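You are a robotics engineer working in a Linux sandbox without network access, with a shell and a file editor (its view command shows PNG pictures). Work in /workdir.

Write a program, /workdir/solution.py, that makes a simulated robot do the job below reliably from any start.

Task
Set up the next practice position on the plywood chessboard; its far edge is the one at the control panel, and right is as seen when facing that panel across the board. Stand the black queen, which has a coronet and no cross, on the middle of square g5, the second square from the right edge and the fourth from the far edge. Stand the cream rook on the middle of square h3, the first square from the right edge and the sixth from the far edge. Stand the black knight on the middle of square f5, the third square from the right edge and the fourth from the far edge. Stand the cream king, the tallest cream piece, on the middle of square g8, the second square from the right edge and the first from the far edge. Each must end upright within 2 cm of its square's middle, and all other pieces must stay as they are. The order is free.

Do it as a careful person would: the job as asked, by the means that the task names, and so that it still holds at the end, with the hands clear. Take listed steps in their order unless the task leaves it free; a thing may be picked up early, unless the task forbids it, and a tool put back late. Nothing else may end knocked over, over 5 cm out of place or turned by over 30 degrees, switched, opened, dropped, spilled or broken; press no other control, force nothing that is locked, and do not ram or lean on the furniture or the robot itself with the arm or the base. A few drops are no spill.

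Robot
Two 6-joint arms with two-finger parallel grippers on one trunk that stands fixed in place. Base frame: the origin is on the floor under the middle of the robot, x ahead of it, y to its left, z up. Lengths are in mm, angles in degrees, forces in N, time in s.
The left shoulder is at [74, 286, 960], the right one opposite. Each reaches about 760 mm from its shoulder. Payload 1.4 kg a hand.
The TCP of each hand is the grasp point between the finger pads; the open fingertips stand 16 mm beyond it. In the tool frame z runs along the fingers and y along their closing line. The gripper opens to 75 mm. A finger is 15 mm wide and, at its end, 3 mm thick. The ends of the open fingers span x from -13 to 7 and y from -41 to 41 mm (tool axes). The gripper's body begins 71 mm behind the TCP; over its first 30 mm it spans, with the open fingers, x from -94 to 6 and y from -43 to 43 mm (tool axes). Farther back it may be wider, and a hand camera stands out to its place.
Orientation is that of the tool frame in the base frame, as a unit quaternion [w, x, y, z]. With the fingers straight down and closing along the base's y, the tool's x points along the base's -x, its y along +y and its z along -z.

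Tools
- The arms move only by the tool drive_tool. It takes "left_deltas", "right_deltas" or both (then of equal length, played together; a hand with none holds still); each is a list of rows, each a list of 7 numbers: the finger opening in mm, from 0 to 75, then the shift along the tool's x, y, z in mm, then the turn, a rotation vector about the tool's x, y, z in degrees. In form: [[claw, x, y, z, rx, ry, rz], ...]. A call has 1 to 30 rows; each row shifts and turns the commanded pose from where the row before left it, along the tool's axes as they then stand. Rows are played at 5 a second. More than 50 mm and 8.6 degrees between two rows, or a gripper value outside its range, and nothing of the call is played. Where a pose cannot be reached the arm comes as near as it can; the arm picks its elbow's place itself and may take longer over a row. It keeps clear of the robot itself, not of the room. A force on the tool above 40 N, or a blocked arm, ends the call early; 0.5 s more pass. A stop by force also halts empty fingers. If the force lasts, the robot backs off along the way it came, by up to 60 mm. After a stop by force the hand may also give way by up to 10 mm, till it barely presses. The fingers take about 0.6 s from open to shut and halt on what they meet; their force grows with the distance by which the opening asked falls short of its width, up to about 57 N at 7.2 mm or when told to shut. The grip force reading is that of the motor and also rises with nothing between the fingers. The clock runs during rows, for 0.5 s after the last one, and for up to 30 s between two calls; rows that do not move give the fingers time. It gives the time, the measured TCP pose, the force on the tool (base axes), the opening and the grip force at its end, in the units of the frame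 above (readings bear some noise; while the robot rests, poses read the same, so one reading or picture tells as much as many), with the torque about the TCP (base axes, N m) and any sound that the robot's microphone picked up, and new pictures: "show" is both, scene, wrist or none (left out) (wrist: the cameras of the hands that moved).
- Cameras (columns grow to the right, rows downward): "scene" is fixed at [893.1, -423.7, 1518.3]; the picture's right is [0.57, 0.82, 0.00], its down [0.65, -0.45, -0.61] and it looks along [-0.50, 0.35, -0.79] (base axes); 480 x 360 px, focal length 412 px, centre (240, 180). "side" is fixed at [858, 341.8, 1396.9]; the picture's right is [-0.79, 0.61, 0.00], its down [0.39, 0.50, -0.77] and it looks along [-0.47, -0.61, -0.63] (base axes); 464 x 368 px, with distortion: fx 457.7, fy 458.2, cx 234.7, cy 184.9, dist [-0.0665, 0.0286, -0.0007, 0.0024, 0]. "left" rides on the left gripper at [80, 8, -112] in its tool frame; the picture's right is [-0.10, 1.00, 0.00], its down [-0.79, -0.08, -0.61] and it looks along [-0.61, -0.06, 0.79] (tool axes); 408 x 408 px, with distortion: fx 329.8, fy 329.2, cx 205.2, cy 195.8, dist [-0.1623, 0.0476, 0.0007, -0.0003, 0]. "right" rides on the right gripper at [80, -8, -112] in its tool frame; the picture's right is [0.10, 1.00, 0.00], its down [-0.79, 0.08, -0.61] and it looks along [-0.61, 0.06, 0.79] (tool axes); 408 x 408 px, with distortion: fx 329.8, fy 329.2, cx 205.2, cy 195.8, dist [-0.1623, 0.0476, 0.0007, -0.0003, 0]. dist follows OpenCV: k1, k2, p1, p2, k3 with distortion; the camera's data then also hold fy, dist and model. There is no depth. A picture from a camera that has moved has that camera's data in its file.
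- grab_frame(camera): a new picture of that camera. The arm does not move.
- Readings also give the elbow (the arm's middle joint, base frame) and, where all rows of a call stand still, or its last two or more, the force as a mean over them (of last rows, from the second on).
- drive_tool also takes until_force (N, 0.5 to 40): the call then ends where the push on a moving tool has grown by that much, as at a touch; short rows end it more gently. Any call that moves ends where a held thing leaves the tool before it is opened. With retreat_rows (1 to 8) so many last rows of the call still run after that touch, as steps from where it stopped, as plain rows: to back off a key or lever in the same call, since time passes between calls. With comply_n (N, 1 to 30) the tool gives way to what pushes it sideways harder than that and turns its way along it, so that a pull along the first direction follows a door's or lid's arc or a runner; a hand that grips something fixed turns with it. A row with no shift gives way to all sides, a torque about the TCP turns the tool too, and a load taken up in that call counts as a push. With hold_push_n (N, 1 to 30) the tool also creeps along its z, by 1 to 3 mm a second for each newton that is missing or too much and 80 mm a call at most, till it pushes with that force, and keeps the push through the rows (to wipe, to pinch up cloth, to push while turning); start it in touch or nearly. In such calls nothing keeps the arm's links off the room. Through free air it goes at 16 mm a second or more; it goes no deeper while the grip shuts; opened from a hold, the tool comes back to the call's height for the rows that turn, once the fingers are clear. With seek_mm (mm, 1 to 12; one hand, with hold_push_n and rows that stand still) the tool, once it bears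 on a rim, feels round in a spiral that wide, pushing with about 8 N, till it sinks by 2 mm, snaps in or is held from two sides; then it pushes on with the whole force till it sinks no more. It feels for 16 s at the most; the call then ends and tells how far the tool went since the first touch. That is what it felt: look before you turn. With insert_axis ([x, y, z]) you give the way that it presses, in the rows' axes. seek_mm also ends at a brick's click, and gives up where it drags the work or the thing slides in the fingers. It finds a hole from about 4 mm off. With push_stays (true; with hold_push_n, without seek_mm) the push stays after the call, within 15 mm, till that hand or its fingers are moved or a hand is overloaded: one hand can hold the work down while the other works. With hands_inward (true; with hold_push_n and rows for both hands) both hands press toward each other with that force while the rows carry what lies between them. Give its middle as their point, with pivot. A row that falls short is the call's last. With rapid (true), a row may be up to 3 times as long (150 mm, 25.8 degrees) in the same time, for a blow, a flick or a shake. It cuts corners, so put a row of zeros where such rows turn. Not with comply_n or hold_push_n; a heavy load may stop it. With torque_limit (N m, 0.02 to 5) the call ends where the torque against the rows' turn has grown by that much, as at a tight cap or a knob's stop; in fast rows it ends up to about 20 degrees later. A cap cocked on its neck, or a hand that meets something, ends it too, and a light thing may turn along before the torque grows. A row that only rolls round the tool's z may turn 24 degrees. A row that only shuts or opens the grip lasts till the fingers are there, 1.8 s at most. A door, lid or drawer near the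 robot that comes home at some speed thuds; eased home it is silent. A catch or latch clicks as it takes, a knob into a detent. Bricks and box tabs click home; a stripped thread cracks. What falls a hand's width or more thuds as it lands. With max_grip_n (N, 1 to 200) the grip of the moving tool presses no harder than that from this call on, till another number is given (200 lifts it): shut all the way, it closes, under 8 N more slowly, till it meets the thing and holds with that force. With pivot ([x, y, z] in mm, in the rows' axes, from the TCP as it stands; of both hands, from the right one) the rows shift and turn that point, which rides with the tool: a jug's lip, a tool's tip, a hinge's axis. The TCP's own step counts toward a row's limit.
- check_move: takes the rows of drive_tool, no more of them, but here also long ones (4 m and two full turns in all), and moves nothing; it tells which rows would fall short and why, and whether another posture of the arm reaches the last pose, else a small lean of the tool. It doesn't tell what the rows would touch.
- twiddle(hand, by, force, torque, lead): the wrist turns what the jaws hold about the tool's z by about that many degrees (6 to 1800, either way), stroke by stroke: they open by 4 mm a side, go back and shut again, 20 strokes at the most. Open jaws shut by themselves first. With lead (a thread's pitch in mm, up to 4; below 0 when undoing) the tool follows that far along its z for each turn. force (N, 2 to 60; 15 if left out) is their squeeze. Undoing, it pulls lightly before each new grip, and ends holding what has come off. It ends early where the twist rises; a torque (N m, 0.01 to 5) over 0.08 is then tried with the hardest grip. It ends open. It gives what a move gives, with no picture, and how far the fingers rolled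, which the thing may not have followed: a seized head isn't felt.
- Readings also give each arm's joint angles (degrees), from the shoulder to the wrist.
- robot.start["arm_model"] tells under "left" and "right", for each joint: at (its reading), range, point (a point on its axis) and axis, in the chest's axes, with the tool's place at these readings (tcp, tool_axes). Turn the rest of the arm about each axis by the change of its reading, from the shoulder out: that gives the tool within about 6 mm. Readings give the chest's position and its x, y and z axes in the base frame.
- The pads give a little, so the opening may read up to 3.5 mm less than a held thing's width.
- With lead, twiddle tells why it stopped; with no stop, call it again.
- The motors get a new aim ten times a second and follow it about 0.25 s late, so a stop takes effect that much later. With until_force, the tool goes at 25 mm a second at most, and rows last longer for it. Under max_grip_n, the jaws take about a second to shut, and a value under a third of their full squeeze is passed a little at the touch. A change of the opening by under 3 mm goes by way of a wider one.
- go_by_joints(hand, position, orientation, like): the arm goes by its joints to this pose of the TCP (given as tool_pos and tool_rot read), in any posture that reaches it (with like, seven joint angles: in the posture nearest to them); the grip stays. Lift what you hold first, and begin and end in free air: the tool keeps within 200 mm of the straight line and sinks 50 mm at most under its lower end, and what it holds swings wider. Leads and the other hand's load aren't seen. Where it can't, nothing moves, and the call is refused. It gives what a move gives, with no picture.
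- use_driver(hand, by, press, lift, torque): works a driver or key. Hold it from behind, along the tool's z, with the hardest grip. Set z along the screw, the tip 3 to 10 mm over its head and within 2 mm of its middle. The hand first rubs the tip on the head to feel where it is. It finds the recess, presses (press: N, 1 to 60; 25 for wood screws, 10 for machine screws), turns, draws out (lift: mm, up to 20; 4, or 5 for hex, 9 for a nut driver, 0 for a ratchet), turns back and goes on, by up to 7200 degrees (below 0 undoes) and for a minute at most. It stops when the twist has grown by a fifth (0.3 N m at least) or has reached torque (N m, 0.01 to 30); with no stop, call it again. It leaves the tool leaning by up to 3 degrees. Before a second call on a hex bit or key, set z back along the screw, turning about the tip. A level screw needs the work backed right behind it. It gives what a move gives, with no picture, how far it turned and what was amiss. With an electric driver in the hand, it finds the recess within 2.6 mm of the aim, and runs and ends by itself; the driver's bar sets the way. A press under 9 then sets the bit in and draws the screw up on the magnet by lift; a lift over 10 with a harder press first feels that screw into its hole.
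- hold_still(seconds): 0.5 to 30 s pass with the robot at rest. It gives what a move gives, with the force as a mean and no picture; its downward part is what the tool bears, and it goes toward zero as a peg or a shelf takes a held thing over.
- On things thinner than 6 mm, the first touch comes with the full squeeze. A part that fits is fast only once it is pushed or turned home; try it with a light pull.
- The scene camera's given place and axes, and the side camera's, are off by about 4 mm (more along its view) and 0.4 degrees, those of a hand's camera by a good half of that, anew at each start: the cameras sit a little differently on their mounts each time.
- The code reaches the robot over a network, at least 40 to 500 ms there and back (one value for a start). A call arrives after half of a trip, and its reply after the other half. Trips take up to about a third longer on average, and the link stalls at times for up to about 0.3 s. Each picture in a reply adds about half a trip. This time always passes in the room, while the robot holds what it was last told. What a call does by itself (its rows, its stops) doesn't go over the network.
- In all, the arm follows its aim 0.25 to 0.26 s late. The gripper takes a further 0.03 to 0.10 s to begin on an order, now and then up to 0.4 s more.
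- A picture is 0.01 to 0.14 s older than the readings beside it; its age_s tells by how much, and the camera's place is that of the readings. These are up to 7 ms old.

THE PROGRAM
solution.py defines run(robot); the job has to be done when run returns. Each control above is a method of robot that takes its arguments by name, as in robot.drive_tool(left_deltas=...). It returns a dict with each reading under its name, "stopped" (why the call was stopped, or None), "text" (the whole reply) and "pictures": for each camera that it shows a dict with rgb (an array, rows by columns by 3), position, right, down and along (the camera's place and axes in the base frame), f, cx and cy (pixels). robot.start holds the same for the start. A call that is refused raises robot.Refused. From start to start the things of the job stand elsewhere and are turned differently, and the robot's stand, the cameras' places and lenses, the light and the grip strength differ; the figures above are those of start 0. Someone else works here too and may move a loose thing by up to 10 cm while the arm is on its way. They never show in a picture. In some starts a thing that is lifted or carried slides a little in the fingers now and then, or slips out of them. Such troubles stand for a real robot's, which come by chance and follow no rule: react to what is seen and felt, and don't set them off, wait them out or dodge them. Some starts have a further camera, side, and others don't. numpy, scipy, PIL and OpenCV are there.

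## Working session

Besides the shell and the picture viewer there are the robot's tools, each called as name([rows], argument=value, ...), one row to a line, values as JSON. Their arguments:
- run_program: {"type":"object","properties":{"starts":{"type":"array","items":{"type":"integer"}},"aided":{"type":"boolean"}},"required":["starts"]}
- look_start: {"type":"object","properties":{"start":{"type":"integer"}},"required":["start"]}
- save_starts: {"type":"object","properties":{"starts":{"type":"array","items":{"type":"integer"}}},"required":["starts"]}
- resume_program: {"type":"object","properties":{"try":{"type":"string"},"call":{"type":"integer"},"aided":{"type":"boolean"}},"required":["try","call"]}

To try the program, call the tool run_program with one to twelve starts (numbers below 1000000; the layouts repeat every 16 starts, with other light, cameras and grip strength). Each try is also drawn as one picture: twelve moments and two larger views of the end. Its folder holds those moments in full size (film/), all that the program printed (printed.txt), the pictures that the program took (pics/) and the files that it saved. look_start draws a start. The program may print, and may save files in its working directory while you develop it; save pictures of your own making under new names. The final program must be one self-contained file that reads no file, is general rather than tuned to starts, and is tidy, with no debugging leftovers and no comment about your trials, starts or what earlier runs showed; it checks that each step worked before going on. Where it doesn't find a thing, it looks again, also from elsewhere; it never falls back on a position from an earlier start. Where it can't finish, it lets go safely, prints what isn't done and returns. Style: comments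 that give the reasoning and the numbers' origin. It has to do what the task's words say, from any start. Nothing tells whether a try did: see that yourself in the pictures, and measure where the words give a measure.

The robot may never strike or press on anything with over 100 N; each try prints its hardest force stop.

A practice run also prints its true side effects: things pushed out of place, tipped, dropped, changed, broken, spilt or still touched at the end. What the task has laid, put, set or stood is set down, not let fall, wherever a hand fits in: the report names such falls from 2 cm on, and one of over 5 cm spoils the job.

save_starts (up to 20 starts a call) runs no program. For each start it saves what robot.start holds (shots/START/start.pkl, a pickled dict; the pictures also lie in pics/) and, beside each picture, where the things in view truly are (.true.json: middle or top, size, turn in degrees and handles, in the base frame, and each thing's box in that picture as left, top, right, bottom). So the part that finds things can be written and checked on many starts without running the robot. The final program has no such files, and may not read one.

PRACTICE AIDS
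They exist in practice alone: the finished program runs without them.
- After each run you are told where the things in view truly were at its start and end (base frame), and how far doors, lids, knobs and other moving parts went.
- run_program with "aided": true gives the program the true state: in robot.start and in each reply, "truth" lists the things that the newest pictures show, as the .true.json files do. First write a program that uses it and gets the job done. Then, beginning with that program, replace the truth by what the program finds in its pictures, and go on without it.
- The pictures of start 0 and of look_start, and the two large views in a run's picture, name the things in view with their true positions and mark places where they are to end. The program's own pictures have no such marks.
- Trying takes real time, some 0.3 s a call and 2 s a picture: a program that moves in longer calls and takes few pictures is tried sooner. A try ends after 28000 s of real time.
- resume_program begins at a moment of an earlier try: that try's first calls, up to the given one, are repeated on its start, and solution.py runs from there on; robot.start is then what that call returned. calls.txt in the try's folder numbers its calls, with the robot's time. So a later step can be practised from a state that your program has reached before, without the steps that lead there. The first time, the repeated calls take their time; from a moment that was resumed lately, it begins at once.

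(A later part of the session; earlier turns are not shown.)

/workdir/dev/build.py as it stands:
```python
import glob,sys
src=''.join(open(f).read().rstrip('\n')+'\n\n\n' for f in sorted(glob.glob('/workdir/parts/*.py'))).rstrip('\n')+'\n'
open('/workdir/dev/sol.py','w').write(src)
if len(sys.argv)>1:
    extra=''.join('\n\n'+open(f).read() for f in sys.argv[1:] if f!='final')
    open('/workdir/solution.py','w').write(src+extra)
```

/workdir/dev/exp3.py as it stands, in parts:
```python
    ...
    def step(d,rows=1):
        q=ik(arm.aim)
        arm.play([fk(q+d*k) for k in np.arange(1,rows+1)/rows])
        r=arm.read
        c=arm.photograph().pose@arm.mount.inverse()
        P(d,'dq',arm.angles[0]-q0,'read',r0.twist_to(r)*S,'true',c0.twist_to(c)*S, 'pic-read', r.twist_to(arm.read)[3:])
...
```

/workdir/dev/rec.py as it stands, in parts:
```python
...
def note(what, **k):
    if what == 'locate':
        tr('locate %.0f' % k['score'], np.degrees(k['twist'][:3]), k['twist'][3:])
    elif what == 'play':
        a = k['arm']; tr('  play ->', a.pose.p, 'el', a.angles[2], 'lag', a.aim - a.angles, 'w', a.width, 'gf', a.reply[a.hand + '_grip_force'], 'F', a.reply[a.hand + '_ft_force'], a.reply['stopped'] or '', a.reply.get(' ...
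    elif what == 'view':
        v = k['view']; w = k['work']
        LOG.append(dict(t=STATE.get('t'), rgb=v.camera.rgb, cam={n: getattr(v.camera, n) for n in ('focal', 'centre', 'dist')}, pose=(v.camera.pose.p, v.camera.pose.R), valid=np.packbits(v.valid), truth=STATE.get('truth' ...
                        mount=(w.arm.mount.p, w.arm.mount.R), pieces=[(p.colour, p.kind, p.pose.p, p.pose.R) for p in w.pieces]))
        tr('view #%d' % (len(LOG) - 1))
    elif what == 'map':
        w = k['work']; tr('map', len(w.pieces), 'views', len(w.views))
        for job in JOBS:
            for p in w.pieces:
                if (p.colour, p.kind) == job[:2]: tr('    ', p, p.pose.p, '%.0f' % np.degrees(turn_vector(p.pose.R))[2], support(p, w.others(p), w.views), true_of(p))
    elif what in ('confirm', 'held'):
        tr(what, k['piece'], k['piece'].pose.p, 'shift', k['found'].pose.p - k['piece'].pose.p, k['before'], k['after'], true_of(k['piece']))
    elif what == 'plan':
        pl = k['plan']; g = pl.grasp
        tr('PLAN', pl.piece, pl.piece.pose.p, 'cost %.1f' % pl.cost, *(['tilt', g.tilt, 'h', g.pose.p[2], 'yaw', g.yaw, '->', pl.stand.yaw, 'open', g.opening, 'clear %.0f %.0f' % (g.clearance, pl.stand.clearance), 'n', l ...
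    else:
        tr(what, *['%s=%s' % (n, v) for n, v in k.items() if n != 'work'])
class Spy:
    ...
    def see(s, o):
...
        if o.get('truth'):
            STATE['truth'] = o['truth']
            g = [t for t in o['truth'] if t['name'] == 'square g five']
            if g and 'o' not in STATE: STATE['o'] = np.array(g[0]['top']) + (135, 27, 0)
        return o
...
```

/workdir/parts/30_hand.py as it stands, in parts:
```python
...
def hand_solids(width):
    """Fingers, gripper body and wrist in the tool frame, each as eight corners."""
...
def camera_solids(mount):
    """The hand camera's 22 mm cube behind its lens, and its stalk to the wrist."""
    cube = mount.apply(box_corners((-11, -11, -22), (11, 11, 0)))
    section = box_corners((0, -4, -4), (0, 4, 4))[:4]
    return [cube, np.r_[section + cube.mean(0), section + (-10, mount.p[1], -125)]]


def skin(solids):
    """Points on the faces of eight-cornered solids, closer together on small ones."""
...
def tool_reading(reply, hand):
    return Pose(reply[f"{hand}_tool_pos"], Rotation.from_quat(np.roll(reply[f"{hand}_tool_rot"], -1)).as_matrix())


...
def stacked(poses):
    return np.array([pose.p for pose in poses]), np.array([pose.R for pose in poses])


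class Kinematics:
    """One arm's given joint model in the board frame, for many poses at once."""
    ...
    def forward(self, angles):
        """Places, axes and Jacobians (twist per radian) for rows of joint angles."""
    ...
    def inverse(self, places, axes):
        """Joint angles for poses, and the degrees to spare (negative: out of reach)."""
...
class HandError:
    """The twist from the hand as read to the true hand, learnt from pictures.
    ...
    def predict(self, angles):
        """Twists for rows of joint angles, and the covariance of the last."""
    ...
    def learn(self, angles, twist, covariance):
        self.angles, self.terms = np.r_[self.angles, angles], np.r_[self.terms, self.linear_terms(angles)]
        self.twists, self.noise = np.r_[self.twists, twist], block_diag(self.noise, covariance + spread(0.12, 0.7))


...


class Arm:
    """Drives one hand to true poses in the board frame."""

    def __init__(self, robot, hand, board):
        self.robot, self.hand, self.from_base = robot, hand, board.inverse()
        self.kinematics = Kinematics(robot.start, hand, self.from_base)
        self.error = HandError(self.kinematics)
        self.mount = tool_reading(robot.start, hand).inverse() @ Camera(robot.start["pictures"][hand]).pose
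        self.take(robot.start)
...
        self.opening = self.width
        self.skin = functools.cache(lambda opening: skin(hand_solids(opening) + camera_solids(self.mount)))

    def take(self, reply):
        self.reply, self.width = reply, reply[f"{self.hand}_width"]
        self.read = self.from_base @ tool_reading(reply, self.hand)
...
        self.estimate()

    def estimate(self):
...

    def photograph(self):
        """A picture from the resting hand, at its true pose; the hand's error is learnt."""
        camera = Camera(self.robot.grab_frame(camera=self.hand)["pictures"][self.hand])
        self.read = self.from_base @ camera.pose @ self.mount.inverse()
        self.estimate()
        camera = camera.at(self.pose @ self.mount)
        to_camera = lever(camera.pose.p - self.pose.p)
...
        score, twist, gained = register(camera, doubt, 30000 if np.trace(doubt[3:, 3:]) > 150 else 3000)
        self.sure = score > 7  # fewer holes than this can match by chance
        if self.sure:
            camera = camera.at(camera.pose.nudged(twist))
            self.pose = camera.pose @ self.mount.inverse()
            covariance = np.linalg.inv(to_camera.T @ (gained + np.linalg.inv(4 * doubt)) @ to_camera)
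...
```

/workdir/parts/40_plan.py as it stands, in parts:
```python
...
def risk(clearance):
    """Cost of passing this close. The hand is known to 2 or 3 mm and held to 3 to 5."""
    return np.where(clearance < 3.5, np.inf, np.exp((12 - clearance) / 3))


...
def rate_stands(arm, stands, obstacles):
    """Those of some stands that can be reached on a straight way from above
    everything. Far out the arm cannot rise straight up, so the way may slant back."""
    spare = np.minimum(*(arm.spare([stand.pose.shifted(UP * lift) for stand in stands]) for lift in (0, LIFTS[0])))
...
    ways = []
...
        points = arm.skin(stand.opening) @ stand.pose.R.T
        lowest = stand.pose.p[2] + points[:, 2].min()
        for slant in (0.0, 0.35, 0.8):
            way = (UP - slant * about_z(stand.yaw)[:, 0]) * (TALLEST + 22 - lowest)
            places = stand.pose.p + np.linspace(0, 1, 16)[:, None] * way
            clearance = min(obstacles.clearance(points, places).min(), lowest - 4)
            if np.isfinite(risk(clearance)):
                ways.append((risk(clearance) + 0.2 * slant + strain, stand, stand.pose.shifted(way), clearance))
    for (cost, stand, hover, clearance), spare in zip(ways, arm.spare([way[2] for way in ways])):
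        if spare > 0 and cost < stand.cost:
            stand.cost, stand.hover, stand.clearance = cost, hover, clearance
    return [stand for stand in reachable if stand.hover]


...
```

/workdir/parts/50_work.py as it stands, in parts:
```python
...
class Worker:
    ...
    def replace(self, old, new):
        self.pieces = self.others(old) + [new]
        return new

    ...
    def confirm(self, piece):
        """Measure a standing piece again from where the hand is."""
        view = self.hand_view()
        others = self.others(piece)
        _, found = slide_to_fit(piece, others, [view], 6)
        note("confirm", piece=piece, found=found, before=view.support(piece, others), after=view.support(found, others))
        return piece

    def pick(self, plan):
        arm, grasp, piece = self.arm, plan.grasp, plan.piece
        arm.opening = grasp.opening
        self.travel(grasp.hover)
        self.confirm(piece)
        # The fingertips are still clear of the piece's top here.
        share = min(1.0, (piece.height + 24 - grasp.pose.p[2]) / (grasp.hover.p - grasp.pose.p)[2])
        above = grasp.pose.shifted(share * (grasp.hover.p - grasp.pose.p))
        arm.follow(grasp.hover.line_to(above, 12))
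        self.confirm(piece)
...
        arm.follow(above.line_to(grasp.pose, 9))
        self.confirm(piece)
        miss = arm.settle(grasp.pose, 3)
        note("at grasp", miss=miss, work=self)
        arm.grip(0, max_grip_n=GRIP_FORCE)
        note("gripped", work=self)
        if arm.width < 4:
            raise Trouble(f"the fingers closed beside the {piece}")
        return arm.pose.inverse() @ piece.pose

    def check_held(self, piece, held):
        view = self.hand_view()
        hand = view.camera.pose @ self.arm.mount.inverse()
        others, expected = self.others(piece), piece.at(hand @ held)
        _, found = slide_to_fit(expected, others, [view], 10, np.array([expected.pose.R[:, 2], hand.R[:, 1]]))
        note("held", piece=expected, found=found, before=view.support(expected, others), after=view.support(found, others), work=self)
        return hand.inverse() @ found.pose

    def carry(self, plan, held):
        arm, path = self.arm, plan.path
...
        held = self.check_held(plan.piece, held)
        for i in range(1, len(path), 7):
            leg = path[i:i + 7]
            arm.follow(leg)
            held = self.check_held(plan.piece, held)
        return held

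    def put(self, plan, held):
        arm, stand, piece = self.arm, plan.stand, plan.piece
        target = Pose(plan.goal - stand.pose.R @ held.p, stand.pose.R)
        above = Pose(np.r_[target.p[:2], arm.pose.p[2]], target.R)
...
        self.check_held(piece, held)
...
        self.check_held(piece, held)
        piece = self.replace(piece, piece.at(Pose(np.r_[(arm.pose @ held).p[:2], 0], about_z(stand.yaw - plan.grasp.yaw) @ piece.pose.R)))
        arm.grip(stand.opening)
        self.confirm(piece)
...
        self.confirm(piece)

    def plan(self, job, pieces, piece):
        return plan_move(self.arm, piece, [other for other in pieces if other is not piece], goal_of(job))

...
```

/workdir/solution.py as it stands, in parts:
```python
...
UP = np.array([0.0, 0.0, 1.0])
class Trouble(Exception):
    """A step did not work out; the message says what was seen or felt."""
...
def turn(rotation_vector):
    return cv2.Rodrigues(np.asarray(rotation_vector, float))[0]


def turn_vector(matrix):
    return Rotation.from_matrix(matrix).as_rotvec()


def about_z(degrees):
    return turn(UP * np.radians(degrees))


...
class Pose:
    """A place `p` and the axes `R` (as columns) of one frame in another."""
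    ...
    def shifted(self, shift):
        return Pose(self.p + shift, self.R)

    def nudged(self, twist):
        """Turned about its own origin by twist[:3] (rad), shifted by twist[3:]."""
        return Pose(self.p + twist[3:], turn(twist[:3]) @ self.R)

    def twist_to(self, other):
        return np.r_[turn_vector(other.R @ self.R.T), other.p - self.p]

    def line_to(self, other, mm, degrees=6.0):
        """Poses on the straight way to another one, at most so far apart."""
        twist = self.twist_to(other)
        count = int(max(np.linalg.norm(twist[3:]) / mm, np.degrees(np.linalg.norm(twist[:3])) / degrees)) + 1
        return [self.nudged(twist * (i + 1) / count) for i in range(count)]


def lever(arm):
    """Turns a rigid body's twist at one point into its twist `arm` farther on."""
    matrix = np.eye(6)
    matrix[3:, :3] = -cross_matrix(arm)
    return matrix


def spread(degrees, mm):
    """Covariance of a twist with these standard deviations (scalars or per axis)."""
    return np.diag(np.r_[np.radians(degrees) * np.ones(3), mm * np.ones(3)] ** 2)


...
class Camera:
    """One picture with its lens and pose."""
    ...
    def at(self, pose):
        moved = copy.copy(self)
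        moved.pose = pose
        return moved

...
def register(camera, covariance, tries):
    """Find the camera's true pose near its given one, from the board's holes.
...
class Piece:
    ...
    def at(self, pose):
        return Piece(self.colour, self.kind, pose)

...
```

```bash
cd /workdir && python3 - <<'EOF'
s=open('parts/30_hand.py').read()
i=s.index('class Arm:')
s=s[:i]+'''# Degrees by which friction keeps each joint behind its aim, from the joint
# readings after slow moves both ways. The shoulder's share is 10 mm at the hand.
FRICTION = np.array([0.2, 0.9, 0.35, 0.35, 0.35, 0.4])


class Arm:
    """Drives one hand to true poses in the board frame."""

    def __init__(self, robot, hand, board):
        self.robot, self.hand, self.from_base = robot, hand, board.inverse()
        self.kinematics = Kinematics(robot.start, hand, self.from_base)
        self.error = HandError(self.kinematics)
        self.mount = tool_reading(robot.start, hand).inverse() @ Camera(robot.start["pictures"][hand]).pose
        self.take(robot.start)
        self.aim = self.angles  # the joint angles last commanded, which the rows start from
        self.opening = self.width
        self.skin = functools.cache(lambda opening: skin(hand_solids(opening) + camera_solids(self.mount)))

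    def take(self, reply):
        self.reply, self.width = reply, reply[f"{self.hand}_width"]
        self.read = self.from_base @ tool_reading(reply, self.hand)
        self.angles = np.array(reply[f"{self.hand}_joint angles"])[self.kinematics.joints]
        self.estimate()

    def estimate(self):
        self.pose = self.read.nudged(self.error.predict(self.angles[None])[0][0])

    def photograph(self):
        """A picture from the resting hand, at its true pose; the hand's error is learnt."""
        camera = Camera(self.robot.grab_frame(camera=self.hand)["pictures"][self.hand])
        self.read = self.from_base @ camera.pose @ self.mount.inverse()
        self.estimate()
        camera = camera.at(self.pose @ self.mount)
        to_camera = lever(camera.pose.p - self.pose.p)
        doubt = 2 * to_camera @ (self.error.predict(self.angles[None])[1] + spread(0.2, 1.2)) @ to_camera.T
        score, twist, gained = register(camera, doubt, 30000 if np.trace(doubt[3:, 3:]) > 150 else 3000)
        self.sure = score > 7  # fewer holes than this can match by chance
        if self.sure:
            camera = camera.at(camera.pose.nudged(twist))
            self.pose = camera.pose @ self.mount.inverse()
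            covariance = np.linalg.inv(to_camera.T @ (gained + np.linalg.inv(4 * doubt)) @ to_camera)
            self.error.learn(self.angles[None], self.read.twist_to(self.pose), covariance)
        note("locate", score=score, twist=twist, doubt=doubt)
        return camera

    def solve(self, places, axes):
        """Joint angles for true poses and the degrees to spare, given the present error."""
        return self.kinematics.inverse(places + self.read.p - self.pose.p, axes @ self.pose.R.T @ self.read.R)

    def spare(self, poses):
        return self.solve(*stacked(poses))[1] if poses else np.zeros(0)

    def follow(self, poses, **options):
        """Move through true poses, one to a row."""
        twists = self.error.predict(self.solve(*stacked(poses))[0])[0]
        readings = [pose.nudged(-twist) for pose, twist in zip(poses, twists)]
        self.turn_joints(self.kinematics.inverse(*stacked(readings))[0], **options)
        note("followed", miss=poses[-1].p - self.pose.p)

    def turn_joints(self, path, **options):
        """Each joint's aim leads it by its friction, in the sense in which it is to turn.

        Slack is taken up four times as fast as the joint is to move. A joint that
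        needs more lead than usual keeps half of the excess, so it gets there in time."""
        lead, aims = np.clip(self.aim - self.angles, -2 * FRICTION, 2 * FRICTION), []
        for angles, by in zip(path, np.diff([self.angles, *path], axis=0)):
            most = np.abs(by) * np.where(lead * np.sign(by) > FRICTION, 0.5, 4)
            lead = lead + np.clip(FRICTION * np.sign(by) - lead, -most, most)
            aims.append(angles + lead)
        self.play(aims, **options)

    def play(self, aims, **options):
        """Play joint aims as rows. After a stop the robot drops its aim, so do we."""
        poses = [Pose(p, R) for p, R in zip(*self.kinematics.forward(np.array([self.aim, *aims]))[:2])]
        poses = poses[:1] + [pose for a, b in zip(poses, poses[1:]) for pose in a.line_to(b, 45, 8)]
        steps = [a.inverse() @ b for a, b in zip(poses, poses[1:])]
        rows = [[float(v) for v in (self.opening, *step.p, *np.degrees(turn_vector(step.R)))] for step in steps]
        self.aim = aims[-1]
        for i in range(0, len(rows), 30):
            self.take(self.robot.drive_tool(**{f"{self.hand}_deltas": rows[i:i + 30]}, **options))
            note("play", arm=self)
            if self.reply["stopped"] or "out of reach" in self.reply["text"]:
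                self.aim = self.angles
                raise Trouble(f"the move was cut short: {self.reply['stopped'] or 'out of reach'}")

    def settle(self, target, tolerance):
        """Work off what a move has left over. Returns what is still missing, in mm.

        The shoulder only moves in jerks of several mm, so the other joints do most
        of this, even if that leaves the hand a degree or two askew."""
        weight = np.r_[[80.0] * 3, [1.0] * 3]  # a degree of the hand counts as 1.4 mm
        effort = np.diag([0.5, 3, 0.5, 0.5, 0.5, 0.5]) ** 2  # and a degree of each joint as so many
        for _ in range(5):
            miss = self.pose.twist_to(target)
            if np.linalg.norm(miss[3:]) < tolerance:
                break
            slope = np.radians(self.kinematics.forward(self.angles[None])[2][0]) * weight[:, None]
            by = np.linalg.solve(slope.T @ slope + effort, slope.T @ (miss * weight))
            self.turn_joints(self.angles + np.outer([0.4, 0.7, 0.9], by))
            note("settled", by=by, miss=target.p - self.pose.p)
        return np.linalg.norm(target.p - self.pose.p)

    def grip(self, opening, **options):
        self.opening = opening
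        self.play([self.aim] * 3, **options)
'''
open('parts/30_hand.py','w').write(s)

s=open('parts/40_plan.py').read()
s=s.replace('''    reachable = [stand for stand, degrees in zip(stands, spare) if degrees > 0]
    ways = []
    for stand in reachable:
''','''    reachable = {stand: degrees for stand, degrees in zip(stands, spare) if degrees > 0}
    ways = []
    for stand, degrees in reachable.items():
        # A nearly straight arm holds its height poorly.
        strain = 2 * np.exp(-degrees / 8) + (stand.yaw / 110) ** 2
''').replace("ways.append((risk(clearance) + 0.2 * slant + (stand.yaw / 110) ** 2, stand,","ways.append((risk(clearance) + 0.2 * slant + strain, stand,")
open('parts/40_plan.py','w').write(s)

s=open('parts/50_work.py').read()
s=s.replace("                arm.lead = np.zeros(3)\n","")
s=s.replace("        arm.settle(grasp.hover, 4)\n","").replace("arm.settle(above, 3)","arm.settle(above, 4)").replace("arm.settle(grasp.pose, 2)","arm.settle(grasp.pose, 3)")
i=s.index('    def carry('); j=s.index('    def plan(self')
s=s[:i]+'''    def carry(self, plan, held):
        arm, path = self.arm, plan.path
        arm.follow(arm.pose.line_to(path[0], 6))
        arm.settle(path[0], 6)
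        held = self.check_held(plan.piece, held)
        for i in range(1, len(path), 7):
            leg = path[i:i + 7]
            arm.follow(leg)
            held = self.check_held(plan.piece, held)
        return held

    def put(self, plan, held):
        arm, stand, piece = self.arm, plan.stand, plan.piece
        target = Pose(plan.goal - stand.pose.R @ held.p, stand.pose.R)
        above = Pose(np.r_[target.p[:2], arm.pose.p[2]], target.R)
        arm.settle(above, 4)
        arm.follow(above.line_to(target.shifted(-3 * UP), 4))
        note("down", miss=target.p - arm.pose.p, work=self)
        self.check_held(piece, held)
        arm.follow(arm.pose.line_to(arm.pose.shifted(-4 * UP), 2))
        self.check_held(piece, held)
        piece = self.replace(piece, piece.at(Pose(np.r_[(arm.pose @ held).p[:2], 0], about_z(stand.yaw - plan.grasp.yaw) @ piece.pose.R)))
        arm.grip(stand.opening)
        self.confirm(piece)
        arm.follow(arm.pose.line_to(stand.hover, 10))
        self.confirm(piece)

'''+s[j:]
open('parts/50_work.py','w').write(s)

s=open('dev/rec.py').read()
s=s.replace("""'aim-read', a.aim.p - a.read.p, 'lead', a.lead, 'w',""","""'el', a.angles[2], 'lag', a.aim - a.angles, 'w',""")
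s=s.replace("STATE['t'] = o.get('t', 0)","STATE['t'] = o.get('t', STATE.get('t', 0))")
open('dev/rec.py','w').write(s)
EOF
python3 dev/build.py dev/rec.py && python3 -c "import ast;ast.parse(open('solution.py').read())"
```

```text
(no output)
```

run_program(starts=[3], aided=true)

```text
start 3: the program ran to its end; ended at 288 s after 170 calls; force stops 0; side effects: none; picture: runs/015_start3/film.png
truly, at the start (base frame, mm): black queen middle [700.0, -158.0, 829.0], turned 74.0 degrees; square g five top [615.0, -127.0, 791.0], turned 180.0 degrees; white rook middle [588.0, -295.0, 818.0], turned 111.0 degrees; square h three top [561.0, -19.0, 791.0], turned 180.0 degrees; black knight middle [638.0, -15.0, 820.0], turned 58.0 degrees; square f five top [669.0, -127.0, 791.0], turned 180.0 degrees; white king middle [721.0, -293.0, 834.0], turned -172.0 degrees; square g eight top [615.0, -289.0, 791.0], turned 180.0 degrees; ring pull middle [425.0, -298.0, 869.0], turned to -0.0 degrees (shut 0.0, open 80.0); open soda can middle [422.0, -290.0, 810.0], turned -156.0 degrees; scrap of masking tape middle [506.0, -445.0, 797.0], turned 180.0 degrees; board power switch middle [612.0, -430.0, 972.0], turned to 11.0 degrees (shut -11.0, open 11.0); white pawn middle [616.0, -238.0, 813.0], turned -50.0 degrees; black pawn middle [563.0, 35.0, 813.0], turned -130.0 degrees; white knight middle [561.0, 91.0, 820.0], turned 142.0 degrees; black pawn middle [618.0, -78.0, 813.0], turned 180.0 degrees
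truly, at the end (base frame, mm): black queen middle [617.0, -127.0, 829.0], turned 94.0 degrees; square g five top [615.0, -127.0, 791.0], turned 180.0 degrees; white rook middle [562.0, -19.0, 818.0], turned 136.0 degrees; square h three top [561.0, -19.0, 791.0], turned 180.0 degrees; black knight middle [672.0, -126.0, 820.0], turned 9.0 degrees; square f five top [669.0, -127.0, 791.0], turned 180.0 degrees; white king middle [617.0, -288.0, 834.0], turned 138.0 degrees; square g eight top [615.0, -289.0, 791.0], turned 180.0 degrees; black pawn middle [618.0, -78.0, 813.0], turned 180.0 degrees; white pawn middle [667.0, -74.0, 813.0], turned 20.0 degrees; black pawn middle [563.0, 35.0, 813.0], turned -130.0 degrees; black pawn middle [672.0, 32.0, 813.0], turned -90.0 degrees; white pawn middle [616.0, -238.0, 813.0], turned -50.0 degrees; white pawn middle [727.0, -26.0, 813.0], turned -110.0 degrees; white pawn middle [670.0, -233.0, 813.0], turned -170.0 degrees; white knight middle [561.0, 91.0, 820.0], turned 142.0 degrees
truly, parts that move: ring pull turns from 0 (shut) to 80 (open) degrees: -0 at the start, -0 to -0 on the way, -0 at the end; board power switch turns from -11 (shut) to 11 (open) degrees: 11 at the start, 11 to 11 on the way, 11 at the end; mode dial turns from 0 (shut) to 110 (open) degrees: 0 at the start, 0 to 0 on the way, 0 at the end; piece button slides from 0 (shut) to 3 (open) mm: -0 at the start, -0 to -0 on the way, -0 at the end
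[np.True_, np.True_, np.True_, np.True_]
```

```bash
cd /workdir && grep -v -e 'view #' -e 'locate' runs/015_start3/trace.txt | sed -n '/PLAN/,$p' | sed -e 's/ lag \[[^]]*\]//' -e 's/  */ /g' | awk '/play/{p=$0; next} /followed|settled|gripped/{print p, "|", $0; next} {print}' | sed -e 's/ play -> //' -e 's/| *[0-9.]* /| /' | cut -c1-170 | head -130
```

```text
 40.0 PLAN black queen [-49.5 -58. 0. ] cost 6.5 tilt 45 h 52.0 yaw 10.0 -> 30.0 open 41 clear 30 15 n 14 lift 15
 59.2[-74.7 -63.6 121.7] el 52.6 w 41.0 gf 0.1 F [-12.0, -2.9, -1.9]  | followed miss=[0.3 1.2 2.6]
 59.2 confirm black queen [-49.5 -58. 0. ] shift [0. 0. 0.] [645.6 987.2] [645.6 987.2] TRUE [-50. -58.] z0.0 tilt 0 yaw 74.0
 61.3[-65.3 -59.9 96.7] el 51.7 w 41.0 gf 0.1 F [-2.3, -0.7, -0.1]  | followed miss=[-0.7 -1.1 3.3]
 61.3 confirm black queen [-49.5 -58. 0. ] shift [0. 0. 0.] [ 952.4 1374.3] [ 952.4 1374.3] TRUE [-50. -58.] z0.0 tilt 0 yaw 74.0
 64.0[-49.9 -58.1 51.3] el 48.8 w 41.0 gf 0.1 F [-11.6, -2.0, 1.4]  | followed miss=[0.4 0.1 0.7]
 64.0 confirm black queen [-49.5 -58. 0. ] shift [0. 0. 0.] [ 778.7 1017.2] [ 778.7 1017.2] TRUE [-50. -58.] z0.0 tilt 0 yaw 74.0
 64.0 at grasp miss=1.4068548698911063
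 67.0[-48.5 -56.7 51.5] el 48.4 w 19.9 gf 25.8 F [-7.4, 0.0, -0.2]  | gripped
 68.4[-52.3 -58.3 58.7] el 46.9 w 19.9 gf 25.8 F [-1.7, 1.6, -2.3]  | followed miss=[2.8 0.3 8.3]
 69.8[-48.7 -57.6 72.5] el 45.3 w 19.9 gf 25.8 F [-2.2, 0.3, -2.5]  | settled by=[ 0. -0.1 -1.1 0.4 0.1 -0.2] miss=[-0.8 -0.4 -5.5]
 69.8 held black queen [-50.9 -58.7 19.8] shift [-0.2 1. 1. ] [577.2 894.6] [582.3 883. ] TRUE [-52. -57.] z20.0 tilt 2 yaw 74.0
 72.7[-101.3 -44.4 62.9] el 71.6 w 19.9 gf 25.6 F [10.7, 2.4, -0.9]  | followed miss=[1.2 1.4 4.1]
 72.7 held black queen [-101.1 -45.1 11.2] shift [-0. -0. -1.] [855.9 947.3] [869. 959.7] TRUE [-101. -45.] z10.0 tilt 2 yaw 76.0
 75.3[-135.5 -26.2 64.1] el 81.8 w 19.9 gf 25.6 F [6.5, 2.1, -1.5]  | followed miss=[ 0.5 -0.8 2.9]
 75.3 held black queen [-135.1 -28.4 12. ] shift [0. 0. 0.] [908.9 994.4] [908.9 994.4] TRUE [-136. -28.] z12.0 tilt 2 yaw 94.0
 77.5[-133.4 -25.1 49.6] el 84.0 w 19.9 gf 26.2 F [0.9, -0.3, 3.0]  | followed miss=[-0.6 -1.2 -1.1]
 77.5 down miss=[-0.6 -1.2 1.9]
 77.5 held black queen [-133.3 -26. 0.2] shift [0. 0. 0.] [ 918.4 1000.1] [ 918.4 1000.1] TRUE [-134. -26.] z0.0 tilt 2 yaw 94.0
 79.8[-131.9 -26.2 50.3] el 84.0 w 19.9 gf 25.8 F [-4.4, -1.2, 3.4]  | followed miss=[-0.7 0.8 -2.6]
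 79.8 held black queen [-132.3 -25.3 0.1] shift [0. 0. 0.] [911.5 995.1] [911.5 995.1] TRUE [-134. -25.] z0.0 tilt 2 yaw 94.0
 82.1 confirm black queen [-132.3 -25.3 0. ] shift [ 0.6 -0.6 0. ] [ 939.5 1064.1] [ 978.4 1063.1] TRUE [-133. -27.] z0.0 tilt 0 yaw 94.0
 85.2[-133.5 -27.6 121.4] el 75.7 w 41.0 gf 0.1 F [0.7, 0.3, -3.3]  | followed miss=[-1.5 0.6 2.8]
 85.2 confirm black queen [-132.3 -25.3 0. ] shift [-0.6 -1.2 0. ] [575.6 721. ] [595. 714.4] TRUE [-133. -27.] z0.0 tilt 0 yaw 94.0
 88.7[-214.6 -2.7 131.4] el 41.8 w 74.9 gf 0.1 F [5.8, 2.2, 1.8]  | followed miss=[0.5 0.1 3.6]
 93.1[-207.1 -71.9 133.6] el 59.3 w 74.9 gf 0.0 F [9.4, 2.4, 1.4]  | followed miss=[ 2.6 -0. 1.4]
 93.1 map 27 views 4
 93.1 black queen [-132.3 -26. 0. ] 0 [3220.6 3751.1] TRUE [-133. -27.] z0.0 tilt 0 yaw 94.0
 93.1 black knight [-112.7 84.6 0. ] 60 [2452.7 2733.2] TRUE [-112. 85.] z0.0 tilt 0 yaw 58.0
 93.1 cream rook [-182.4 -114.3 0. ] 0 [2198.7 3289.3] TRUE [-182. -115.] z0.0 tilt 0 yaw 116.0
 93.1 cream king [ -29. -193.2 0. ] 0 [ 684.4 1179.4] TRUE [ -29. -193.] z0.0 tilt 0 yaw -172.0
 93.1 PLAN black knight [-112.7 84.6 0. ] cost 10.3 tilt 42 h 46.0 yaw 40.0 -> 0.0 open 40 clear 25 15 n 47 lift 15
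 106.6[-134.6 65.9 120.9] el 52.4 w 43.0 gf 0.1 F [2.8, 0.5, -0.3]  | followed miss=[0.7 1.2 3.7]
 106.6 confirm black knight [-112.7 84.6 0. ] shift [0. 0. 0.] [ 887.7 1132.7] [ 887.7 1132.7] TRUE [-112. 85.] z0.0 tilt 0 yaw 58.0
 108.8[-123.8 75.4 80.3] el 51.1 w 40.1 gf 0.1 F [-5.9, -4.0, 1.2]  | followed miss=[1. 1.1 2.7]
 108.8 confirm black knight [-112.7 84.6 0. ] shift [0. 0. 0.] [1024.9 1293.4] [1024.9 1293.4] TRUE [-112. 85.] z0.0 tilt 0 yaw 58.0
 111.2[-113.4 83.2 44.6] el 47.8 w 40.1 gf 0.1 F [-4.3, -2.2, 1.8]  | followed miss=[0.6 1.7 1.4]
 111.2 confirm black knight [-112.7 84.6 0. ] shift [0. 0. 0.] [ 853. 1112.8] [ 853. 1112.8] TRUE [-112. 85.] z0.0 tilt 0 yaw 58.0
 111.2 at grasp miss=2.4392671055104
 114.4[-110.9 84.1 45.6] el 47.1 w 17.3 gf 26.0 F [2.2, 0.7, 1.9]  | gripped
 115.8[-114.5 85.1 56.4] el 45.1 w 17.3 gf 25.3 F [-3.0, -1.0, -2.6]  | followed miss=[ 1.6 -0.3 4.6]
 115.8 held black knight [-117.2 84.7 9.8] shift [ 0.6 -0.8 -2. ] [669. 925.5] [706.7 967.8] TRUE [-114. 85.] z9.0 tilt 1 yaw 50.0
 118.8[-153.4 69.5 55.6] el 60.2 w 17.3 gf 25.1 F [12.1, 4.8, -1.5]  | followed miss=[3. 0.3 5.4]
 118.8 held black knight [-154.8 70. 8.5] shift [-0. -0. -1.] [813. 928.5] [822. 947.5] TRUE [-153. 72.] z10.0 tilt 1 yaw 70.0
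 121.6[-181.2 18.1 58.1] el 79.4 w 17.3 gf 25.4 F [10.4, 2.5, -1.6]  | followed miss=[ 0.9 -0.8 2.9]
 121.6 held black knight [-182. 17.9 9.1] shift [-0. -0. -1.] [867.3 978.6] [874.4 997.4] TRUE [-181. 20.] z11.0 tilt 1 yaw 70.0
 124.5[-181.1 -36.6 57. ] el 84.1 w 17.3 gf 25.4 F [3.9, 0.7, -0.5]  | followed miss=[0.8 1.4 4. ]
 124.5 held black knight [-181.6 -36.6 7.8] shift [ 0.9 -0.5 -0. ] [ 835. 1021.6] [ 845.9 1023.3] TRUE [-180. -35.] z11.0 tilt 1 yaw 69.0
 127.3[-145.1 -74.3 56.3] el 69.9 w 17.3 gf 24.9 F [-7.6, -0.1, -0.9]  | followed miss=[2.2 1.6 4.7]
 127.3 held black knight [-144.9 -74.6 7.7] shift [-0.9 0.5 1. ] [ 610.7 1003.8] [617.7 956.1] TRUE [-144. -72.] z11.0 tilt 1 yaw 69.0
 130.4[-98.5 -71. 56.6] el 54.6 w 17.3 gf 24.7 F [-2.0, -1.1, -0.4]  | followed miss=[0.6 0.2 4.4]
 130.4 held black knight [-99.1 -73.7 8.8] shift [0. 0. 0.] [ 872. 1045.8] [ 872. 1045.8] TRUE [-97. -72.] z11.0 tilt 1 yaw 59.0
 133.9[-84.4 -55.4 57.9] el 59.1 w 17.3 gf 24.9 F [-12.3, -4.7, 0.6]  | followed miss=[ 1.5 -0.4 3.1]
 133.9 held black knight [-85.1 -57.3 9.4] shift [0. 0. 0.] [ 850.7 1013.8] [ 850.7 1013.8] TRUE [-83. -58.] z12.0 tilt 1 yaw 11.0
 136.2[-82.9 -27. 55.1] el 52.0 w 17.3 gf 24.8 F [-7.6, -3.7, -0.4]  | followed miss=[ 1.9 -0. 5.9]
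 136.2 held black knight [-84.1 -27.7 7.1] shift [0. 1. 2.] [190.3 320.2] [195.9 274.2] TRUE [-81. -28.] z9.0 tilt 1 yaw 9.0
 138.9[-79.7 -29.2 45.6] el 53.4 w 17.3 gf 24.6 F [4.4, 1.2, 3.0]  | followed miss=[-0.2 0.6 -2. ]
 138.9 down miss=[-0.2 0.6 1. ]
 138.9 held black knight [-81.5 -25.5 -0.5] shift [ 0. -1. 1.] [202.9 306.9] [210.6 321.8] TRUE [-79. -27.] z0.0 tilt 0 yaw 9.0
 141.0[-79.1 -25.3 45.2] el 53.5 w 17.3 gf 24.1 F [0.2, 0.8, 3.6]  | followed miss=[-1.3 -1.8 -3.1]
 141.0 held black knight [-79.9 -25. -0.6] shift [-0. -1. 1.] [187.7 284.9] [196.3 297.8] TRUE [-78. -26.] z0.0 tilt 0 yaw 9.0
 143.3 confirm black knight [-79.9 -25. 0. ] shift [ 0. -0.6 0. ] [217.9 308.1] [219.5 327.8] TRUE [-78. -26.] z0.0 tilt 0 yaw 9.0
 146.5[-79.8 -28.6 119.1] el 37.4 w 40.3 gf 0.0 F [-4.0, -1.4, -0.6]  | followed miss=[-1.2 1.6 5.4]
 146.5 confirm black knight [-79.9 -25. 0. ] shift [ 0. -1.2 0. ] [245.4 460.7] [257.5 472.9] TRUE [-78. -26.] z0.0 tilt 0 yaw 9.0
 149.0[-195.8 9. 130.1] el 46.9 w 74.9 gf 0.0 F [-0.1, -1.4, -1.1]  | followed miss=[ 0.8 -0. 4.9]
 153.5[-171.5 -84.4 132.9] el 56.7 w 74.9 gf 0.0 F [1.6, 1.2, 0.7]  | followed miss=[1.4 0.5 2.1]
 153.5 map 27 views 4
 153.5 black queen [-132.3 -26. 0. ] 0 [3265.6 3883.1] TRUE [-133. -27.] z0.0 tilt 0 yaw 94.0
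 153.5 black knight [-79.2 -26.4 0. ] 12 [2871.8 3249.1] TRUE [-78. -26.] z0.0 tilt 0 yaw 9.0
 153.5 cream rook [-182.4 -114.3 0. ] 0 [1709.3 2655.3] TRUE [-182. -115.] z0.0 tilt 0 yaw 116.0
 153.5 cream king [ -29. -193.2 0. ] 0 [1032.8 1748.3] TRUE [ -29. -193.] z0.0 tilt 0 yaw -172.0
 153.5 PLAN cream rook [-182.4 -114.3 0. ] cost 5.3 tilt 24 h 43.0 yaw 0.0 -> 20.0 open 39 clear 22 21 n 29 lift 15
 167.4[-183.1 -113.2 125.4] el 63.1 w 38.9 gf 0.0 F [9.2, 3.7, 0.8]  | followed miss=[ 0.7 -1.1 0.1]
 167.4 confirm cream rook [-182.4 -114.3 0. ] shift [0. 0. 0.] [ 842.8 1133.4] [ 842.8 1133.4] TRUE [-182. -115.] z0.0 tilt 0 yaw 116.0
 169.9[-182.6 -113.4 72.8] el 72.0 w 38.9 gf 0.1 F [1.1, -0.6, 2.9]  | followed miss=[ 0.2 -0.9 4.2]
 169.9 confirm cream rook [-182.4 -114.3 0. ] shift [0. 0. 0.] [ 682.9 1119.9] [ 682.9 1119.9] TRUE [-182. -115.] z0.0 tilt 0 yaw 116.0
 172.3[-183.4 -114.5 40.3] el 76.8 w 38.9 gf 0.0 F [-2.9, -0.3, 1.5]  | followed miss=[1. 0.2 2.7]
 172.3 confirm cream rook [-182.4 -114.3 0. ] shift [0. 0. 0.] [ 681.1 1101.4] [ 681.1 1101.4] TRUE [-182. -115.] z0.0 tilt 0 yaw 116.0
 172.3 at grasp miss=2.224601520089707
 175.6[-183.5 -114.6 38.3] el 77.3 w 16.6 gf 20.3 F [0.6, -1.7, 1.6]  | gripped
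 177.2[-183.5 -115.3 54. ] el 75.4 w 16.6 gf 20.6 F [0.6, 0.1, -3.5]  | followed miss=[1.1 1. 4. ]
 177.2 held cream rook [-182.7 -113.4 14.5] shift [0. 0. 0.] [501.3 752.4] [501.3 752.4] TRUE [-183. -114.] z14.0 tilt 1 yaw 116.0
 180.0[-184.8 -64.7 54. ] el 70.7 w 16.6 gf 20.8 F [-9.6, -2.2, -0.3]  | followed miss=[2.4 1. 4. ]
 180.0 held cream rook [-183.2 -65.6 16.3] shift [0. 0. 0.] [506.8 752.4] [506.8 752.4] TRUE [-183. -66.] z16.0 tilt 1 yaw 119.0
 182.9[-191.7 -24.1 54.1] el 69.2 w 16.6 gf 20.6 F [-4.7, -3.1, -0.7]  | followed miss=[ 1.8 -0.2 3.9]
 182.9 held cream rook [-190.1 -24.2 16.8] shift [0. 0. 0.] [487.1 752.4] [487.1 752.4] TRUE [-190. -24.] z17.0 tilt 0 yaw 136.0
 186.0[-191.5 27.1 52.9] el 59.4 w 16.6 gf 21.4 F [-6.9, -3.2, -1.1]  | followed miss=[1.6 1.1 5.1]
 186.0 held cream rook [-190. 28.1 15.4] shift [0. 0. 0.] [493.2 752.4] [493.2 752.4] TRUE [-190. 28.] z15.0 tilt 1 yaw 136.0
 188.9[-189.9 81. 53.7] el 39.2 w 16.6 gf 20.8 F [-9.4, -6.9, -0.7]  | followed miss=[ 0.9 -0. 4.3]
 188.9 held cream rook [-188.9 79.9 16.2] shift [0. 0. 0.] [448. 752.4] [448. 752.4] TRUE [-189. 80.] z16.0 tilt 1 yaw 136.0
 191.6[-189.7 79.5 37.4] el 45.4 w 16.3 gf 26.4 F [-11.7, -7.0, 0.7]  | followed miss=[-0.3 0.8 -2.1]
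 191.6 down miss=[-0.3 0.8 0.9]
 191.6 held cream rook [-187.4 80.5 0.1] shift [ 0. 0. -1.] [451.7 739.6] [466.7 748.4] TRUE [-189. 80.] z0.0 tilt 1 yaw 136.0
 193.6[-188.3 80.6 37.5] el 45.2 w 16.3 gf 25.6 F [1.6, -0.1, 3.1]  | followed miss=[-0.4 -0.9 -3.1]
 193.6 held cream rook [-186.1 81.3 0.1] shift [ 0. 0. -1.] [446.5 739.6] [461.2 748.4] TRUE [-187. 81.] z0.0 tilt 1 yaw 136.0
 196.0 confirm cream rook [-186.1 81.3 0. ] shift [-1.8 -0.6 0. ] [ 597.6 1102.3] [ 597.3 1102.6] TRUE [-188. 81.] z0.0 tilt 0 yaw 136.0
 199.6[-217.2 71.7 121.8] el 45.5 w 39.4 gf 0.0 F [4.7, 0.4, -1.9]  | followed miss=[ 1.1 -0.6 3.7]
 199.6 confirm cream rook [-186.1 81.3 0. ] shift [-1.8 -0.6 0. ] [ 874.5 1136. ] [ 900.8 1136.6] TRUE [-188. 81.] z0.0 tilt 0 yaw 136.0
 202.5[-278. 109.9 130.2] el 39.5 w 74.9 gf 0.1 F [4.7, 3.8, 2.7]  | followed miss=[-0.4 -1.1 4.8]
 206.9[-250. 42. 134.5] el 51.6 w 74.9 gf 0.1 F [-7.6, -3.7, -1.8]  | followed miss=[-0.1 -0.8 0.5]
 206.9 map 26 views 4
 206.9 black queen [137. 192.4 0. ] 0 [767.7 943.7] TRUE [-133. -27.] z0.0 tilt 0 yaw 94.0
 206.9 black queen [-132.3 -26. 0. ] 0 [1851.1 2788.8] TRUE [-133. -27.] z0.0 tilt 0 yaw 94.0
 206.9 black knight [-79.2 -26.4 0. ] 8 [1991.9 2425.6] TRUE [-78. -26.] z0.0 tilt 0 yaw 9.0
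 206.9 cream rook [-187.5 80.6 0. ] 0 [2028.5 3052.5] TRUE [-188. 81.] z0.0 tilt 0 yaw 136.0
 206.9 cream king [ -29. -193.2 0. ] 0 [ 621.1 1140.1] TRUE [ -29. -193.] z0.0 tilt 0 yaw -172.0
 206.9 PLAN cream king [ -29. -193.2 0. ] cost 9.2 tilt 51 h 55.0 yaw 10.0 -> -40.0 open 42 clear 18 18 n 25 lift 15
 214.0[ -29.7 -193.5 123. ] el 49.5 w 42.0 gf 0.0 F [-5.7, 0.4, -0.4]  | followed miss=[0.7 0.3 0.5]
 214.0 confirm cream king [ -29. -193.2 0. ] shift [-5.4 -3.6 0. ] [-17.5 739.6] [ 12.2 710.9] TRUE [ -29. -193.] z0.0 tilt 0 yaw -172.0
 215.9[ -29.5 -193.3 103.5] el 51.4 w 42.0 gf 0.0 F [1.3, 0.5, 0.1]  | followed miss=[0.5 0.1 6.5]
 215.9 confirm cream king [ -29. -193.2 0. ] shift [-0.6 -0.6 0. ] [ 15.3 855.5] [ 22.8 847.5] TRUE [ -29. -193.] z0.0 tilt 0 yaw -172.0
 217.8[ -27.6 -193.4 111.3] el 50.3 w 42.0 gf 0.0 F [2.4, -0.4, 0.0]  | settled by=[-0. -0.2 -0.9 0.7 -0.1 0.1] miss=[-1.4 0.2 -1.3]
 220.0[ -30. -191.3 51.6] el 59.2 w 42.0 gf 0.1 F [-0.6, 0.1, 2.1]  | followed miss=[ 1. -1.9 3.4]
 220.0 confirm cream king [ -29. -193.2 0. ] shift [6. 3. 0.] [-320.6 860.9] [-302.7 822.5] TRUE [ -29. -193.] z0.0 tilt 0 yaw -172.0
 220.0 at grasp miss=2.817626124614665
 223.2[ -29.3 -192. 51.7] el 59.2 w 21.4 gf 26.0 F [3.6, -0.9, 1.4]  | gripped
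 224.9[ -30.8 -193.8 61.6] el 57.5 w 21.4 gf 25.8 F [0.8, 1.5, -2.7]  | followed miss=[1.8 0.6 8.4]
 226.3[ -29.3 -192.2 69.9] el 56.1 w 21.4 gf 25.9 F [-8.2, 0.1, -2.7]  | settled by=[-0. -0.3 -1. 0.7 -0.3 0. ] miss=[ 0.3 -1. 0.1]
 226.3 held cream king [ -29.6 -194.2 17.6] shift [ 0.2 -1. 2. ] [-49.9 776.4] [-30.2 781.2] TRUE [ -29. -193.] z17.0 tilt 1 yaw -172.0
 229.6[ -38.4 -212.8 65. ] el 47.0 w 21.4 gf 25.3 F [-15.1, -1.9, 0.0]  | followed miss=[ 1.9 -1. 5. ]
 229.6 held cream king [ -40. -213.8 15.7] shift [ 1.6 2.5 -2. ] [134.8 166.3] [212.5 248.5] TRUE [ -38. -212.] z13.0 tilt 1 yaw 145.0
 232.3[ -83.7 -235.4 62.9] el 67.0 w 21.4 gf 25.6 F [13.1, 0.5, -1.3]  | followed miss=[ 2.2 -2.8 7.1]
 232.3 held cream king [ -84.3 -235.7 11.2] shift [-0.6 -0.8 0. ] [436.3 509.1] [442.1 497.2] TRUE [ -82. -237.] z9.0 tilt 2 yaw 138.0
 235.1[-130. -207.6 65.5] el 84.1 w 21.4 gf 26.1 F [3.9, 0.3, -0.5]  | followed miss=[ 1.6 -0.6 4.5]
 235.1 held cream king [-128.1 -209.3 13. ] shift [0. 0. 1.] [568.6 665.6] [569.4 645.7] TRUE [-127. -209.] z13.0 tilt 2 yaw 138.0
 237.2[-136.3 -188.4 68.1] el 85.6 w 21.4 gf 26.3 F [-0.6, -1.5, -0.4]  | followed miss=[ 1.3 -0.6 1.9]
 237.2 held cream king [-136.9 -189.1 18. ] shift [0. 0. 0.] [559.5 696.2] [559.5 696.2] TRUE [-136. -189.] z17.0 tilt 1 yaw 138.0
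 239.9[-135.1 -188.1 50.2] el 87.5 w 21.4 gf 26.1 F [-1.3, -0.3, 3.1]  | followed miss=[ 0.1 -0.5 -2.5]
 239.9 down miss=[ 0.1 -0.5 0.5]
 239.9 held cream king [-135. -188.8 -0.5] shift [0. 0. 0.] [605.5 801.7] [605.5 801.7] TRUE [-134. -188.] z0.0 tilt 1 yaw 138.0
```

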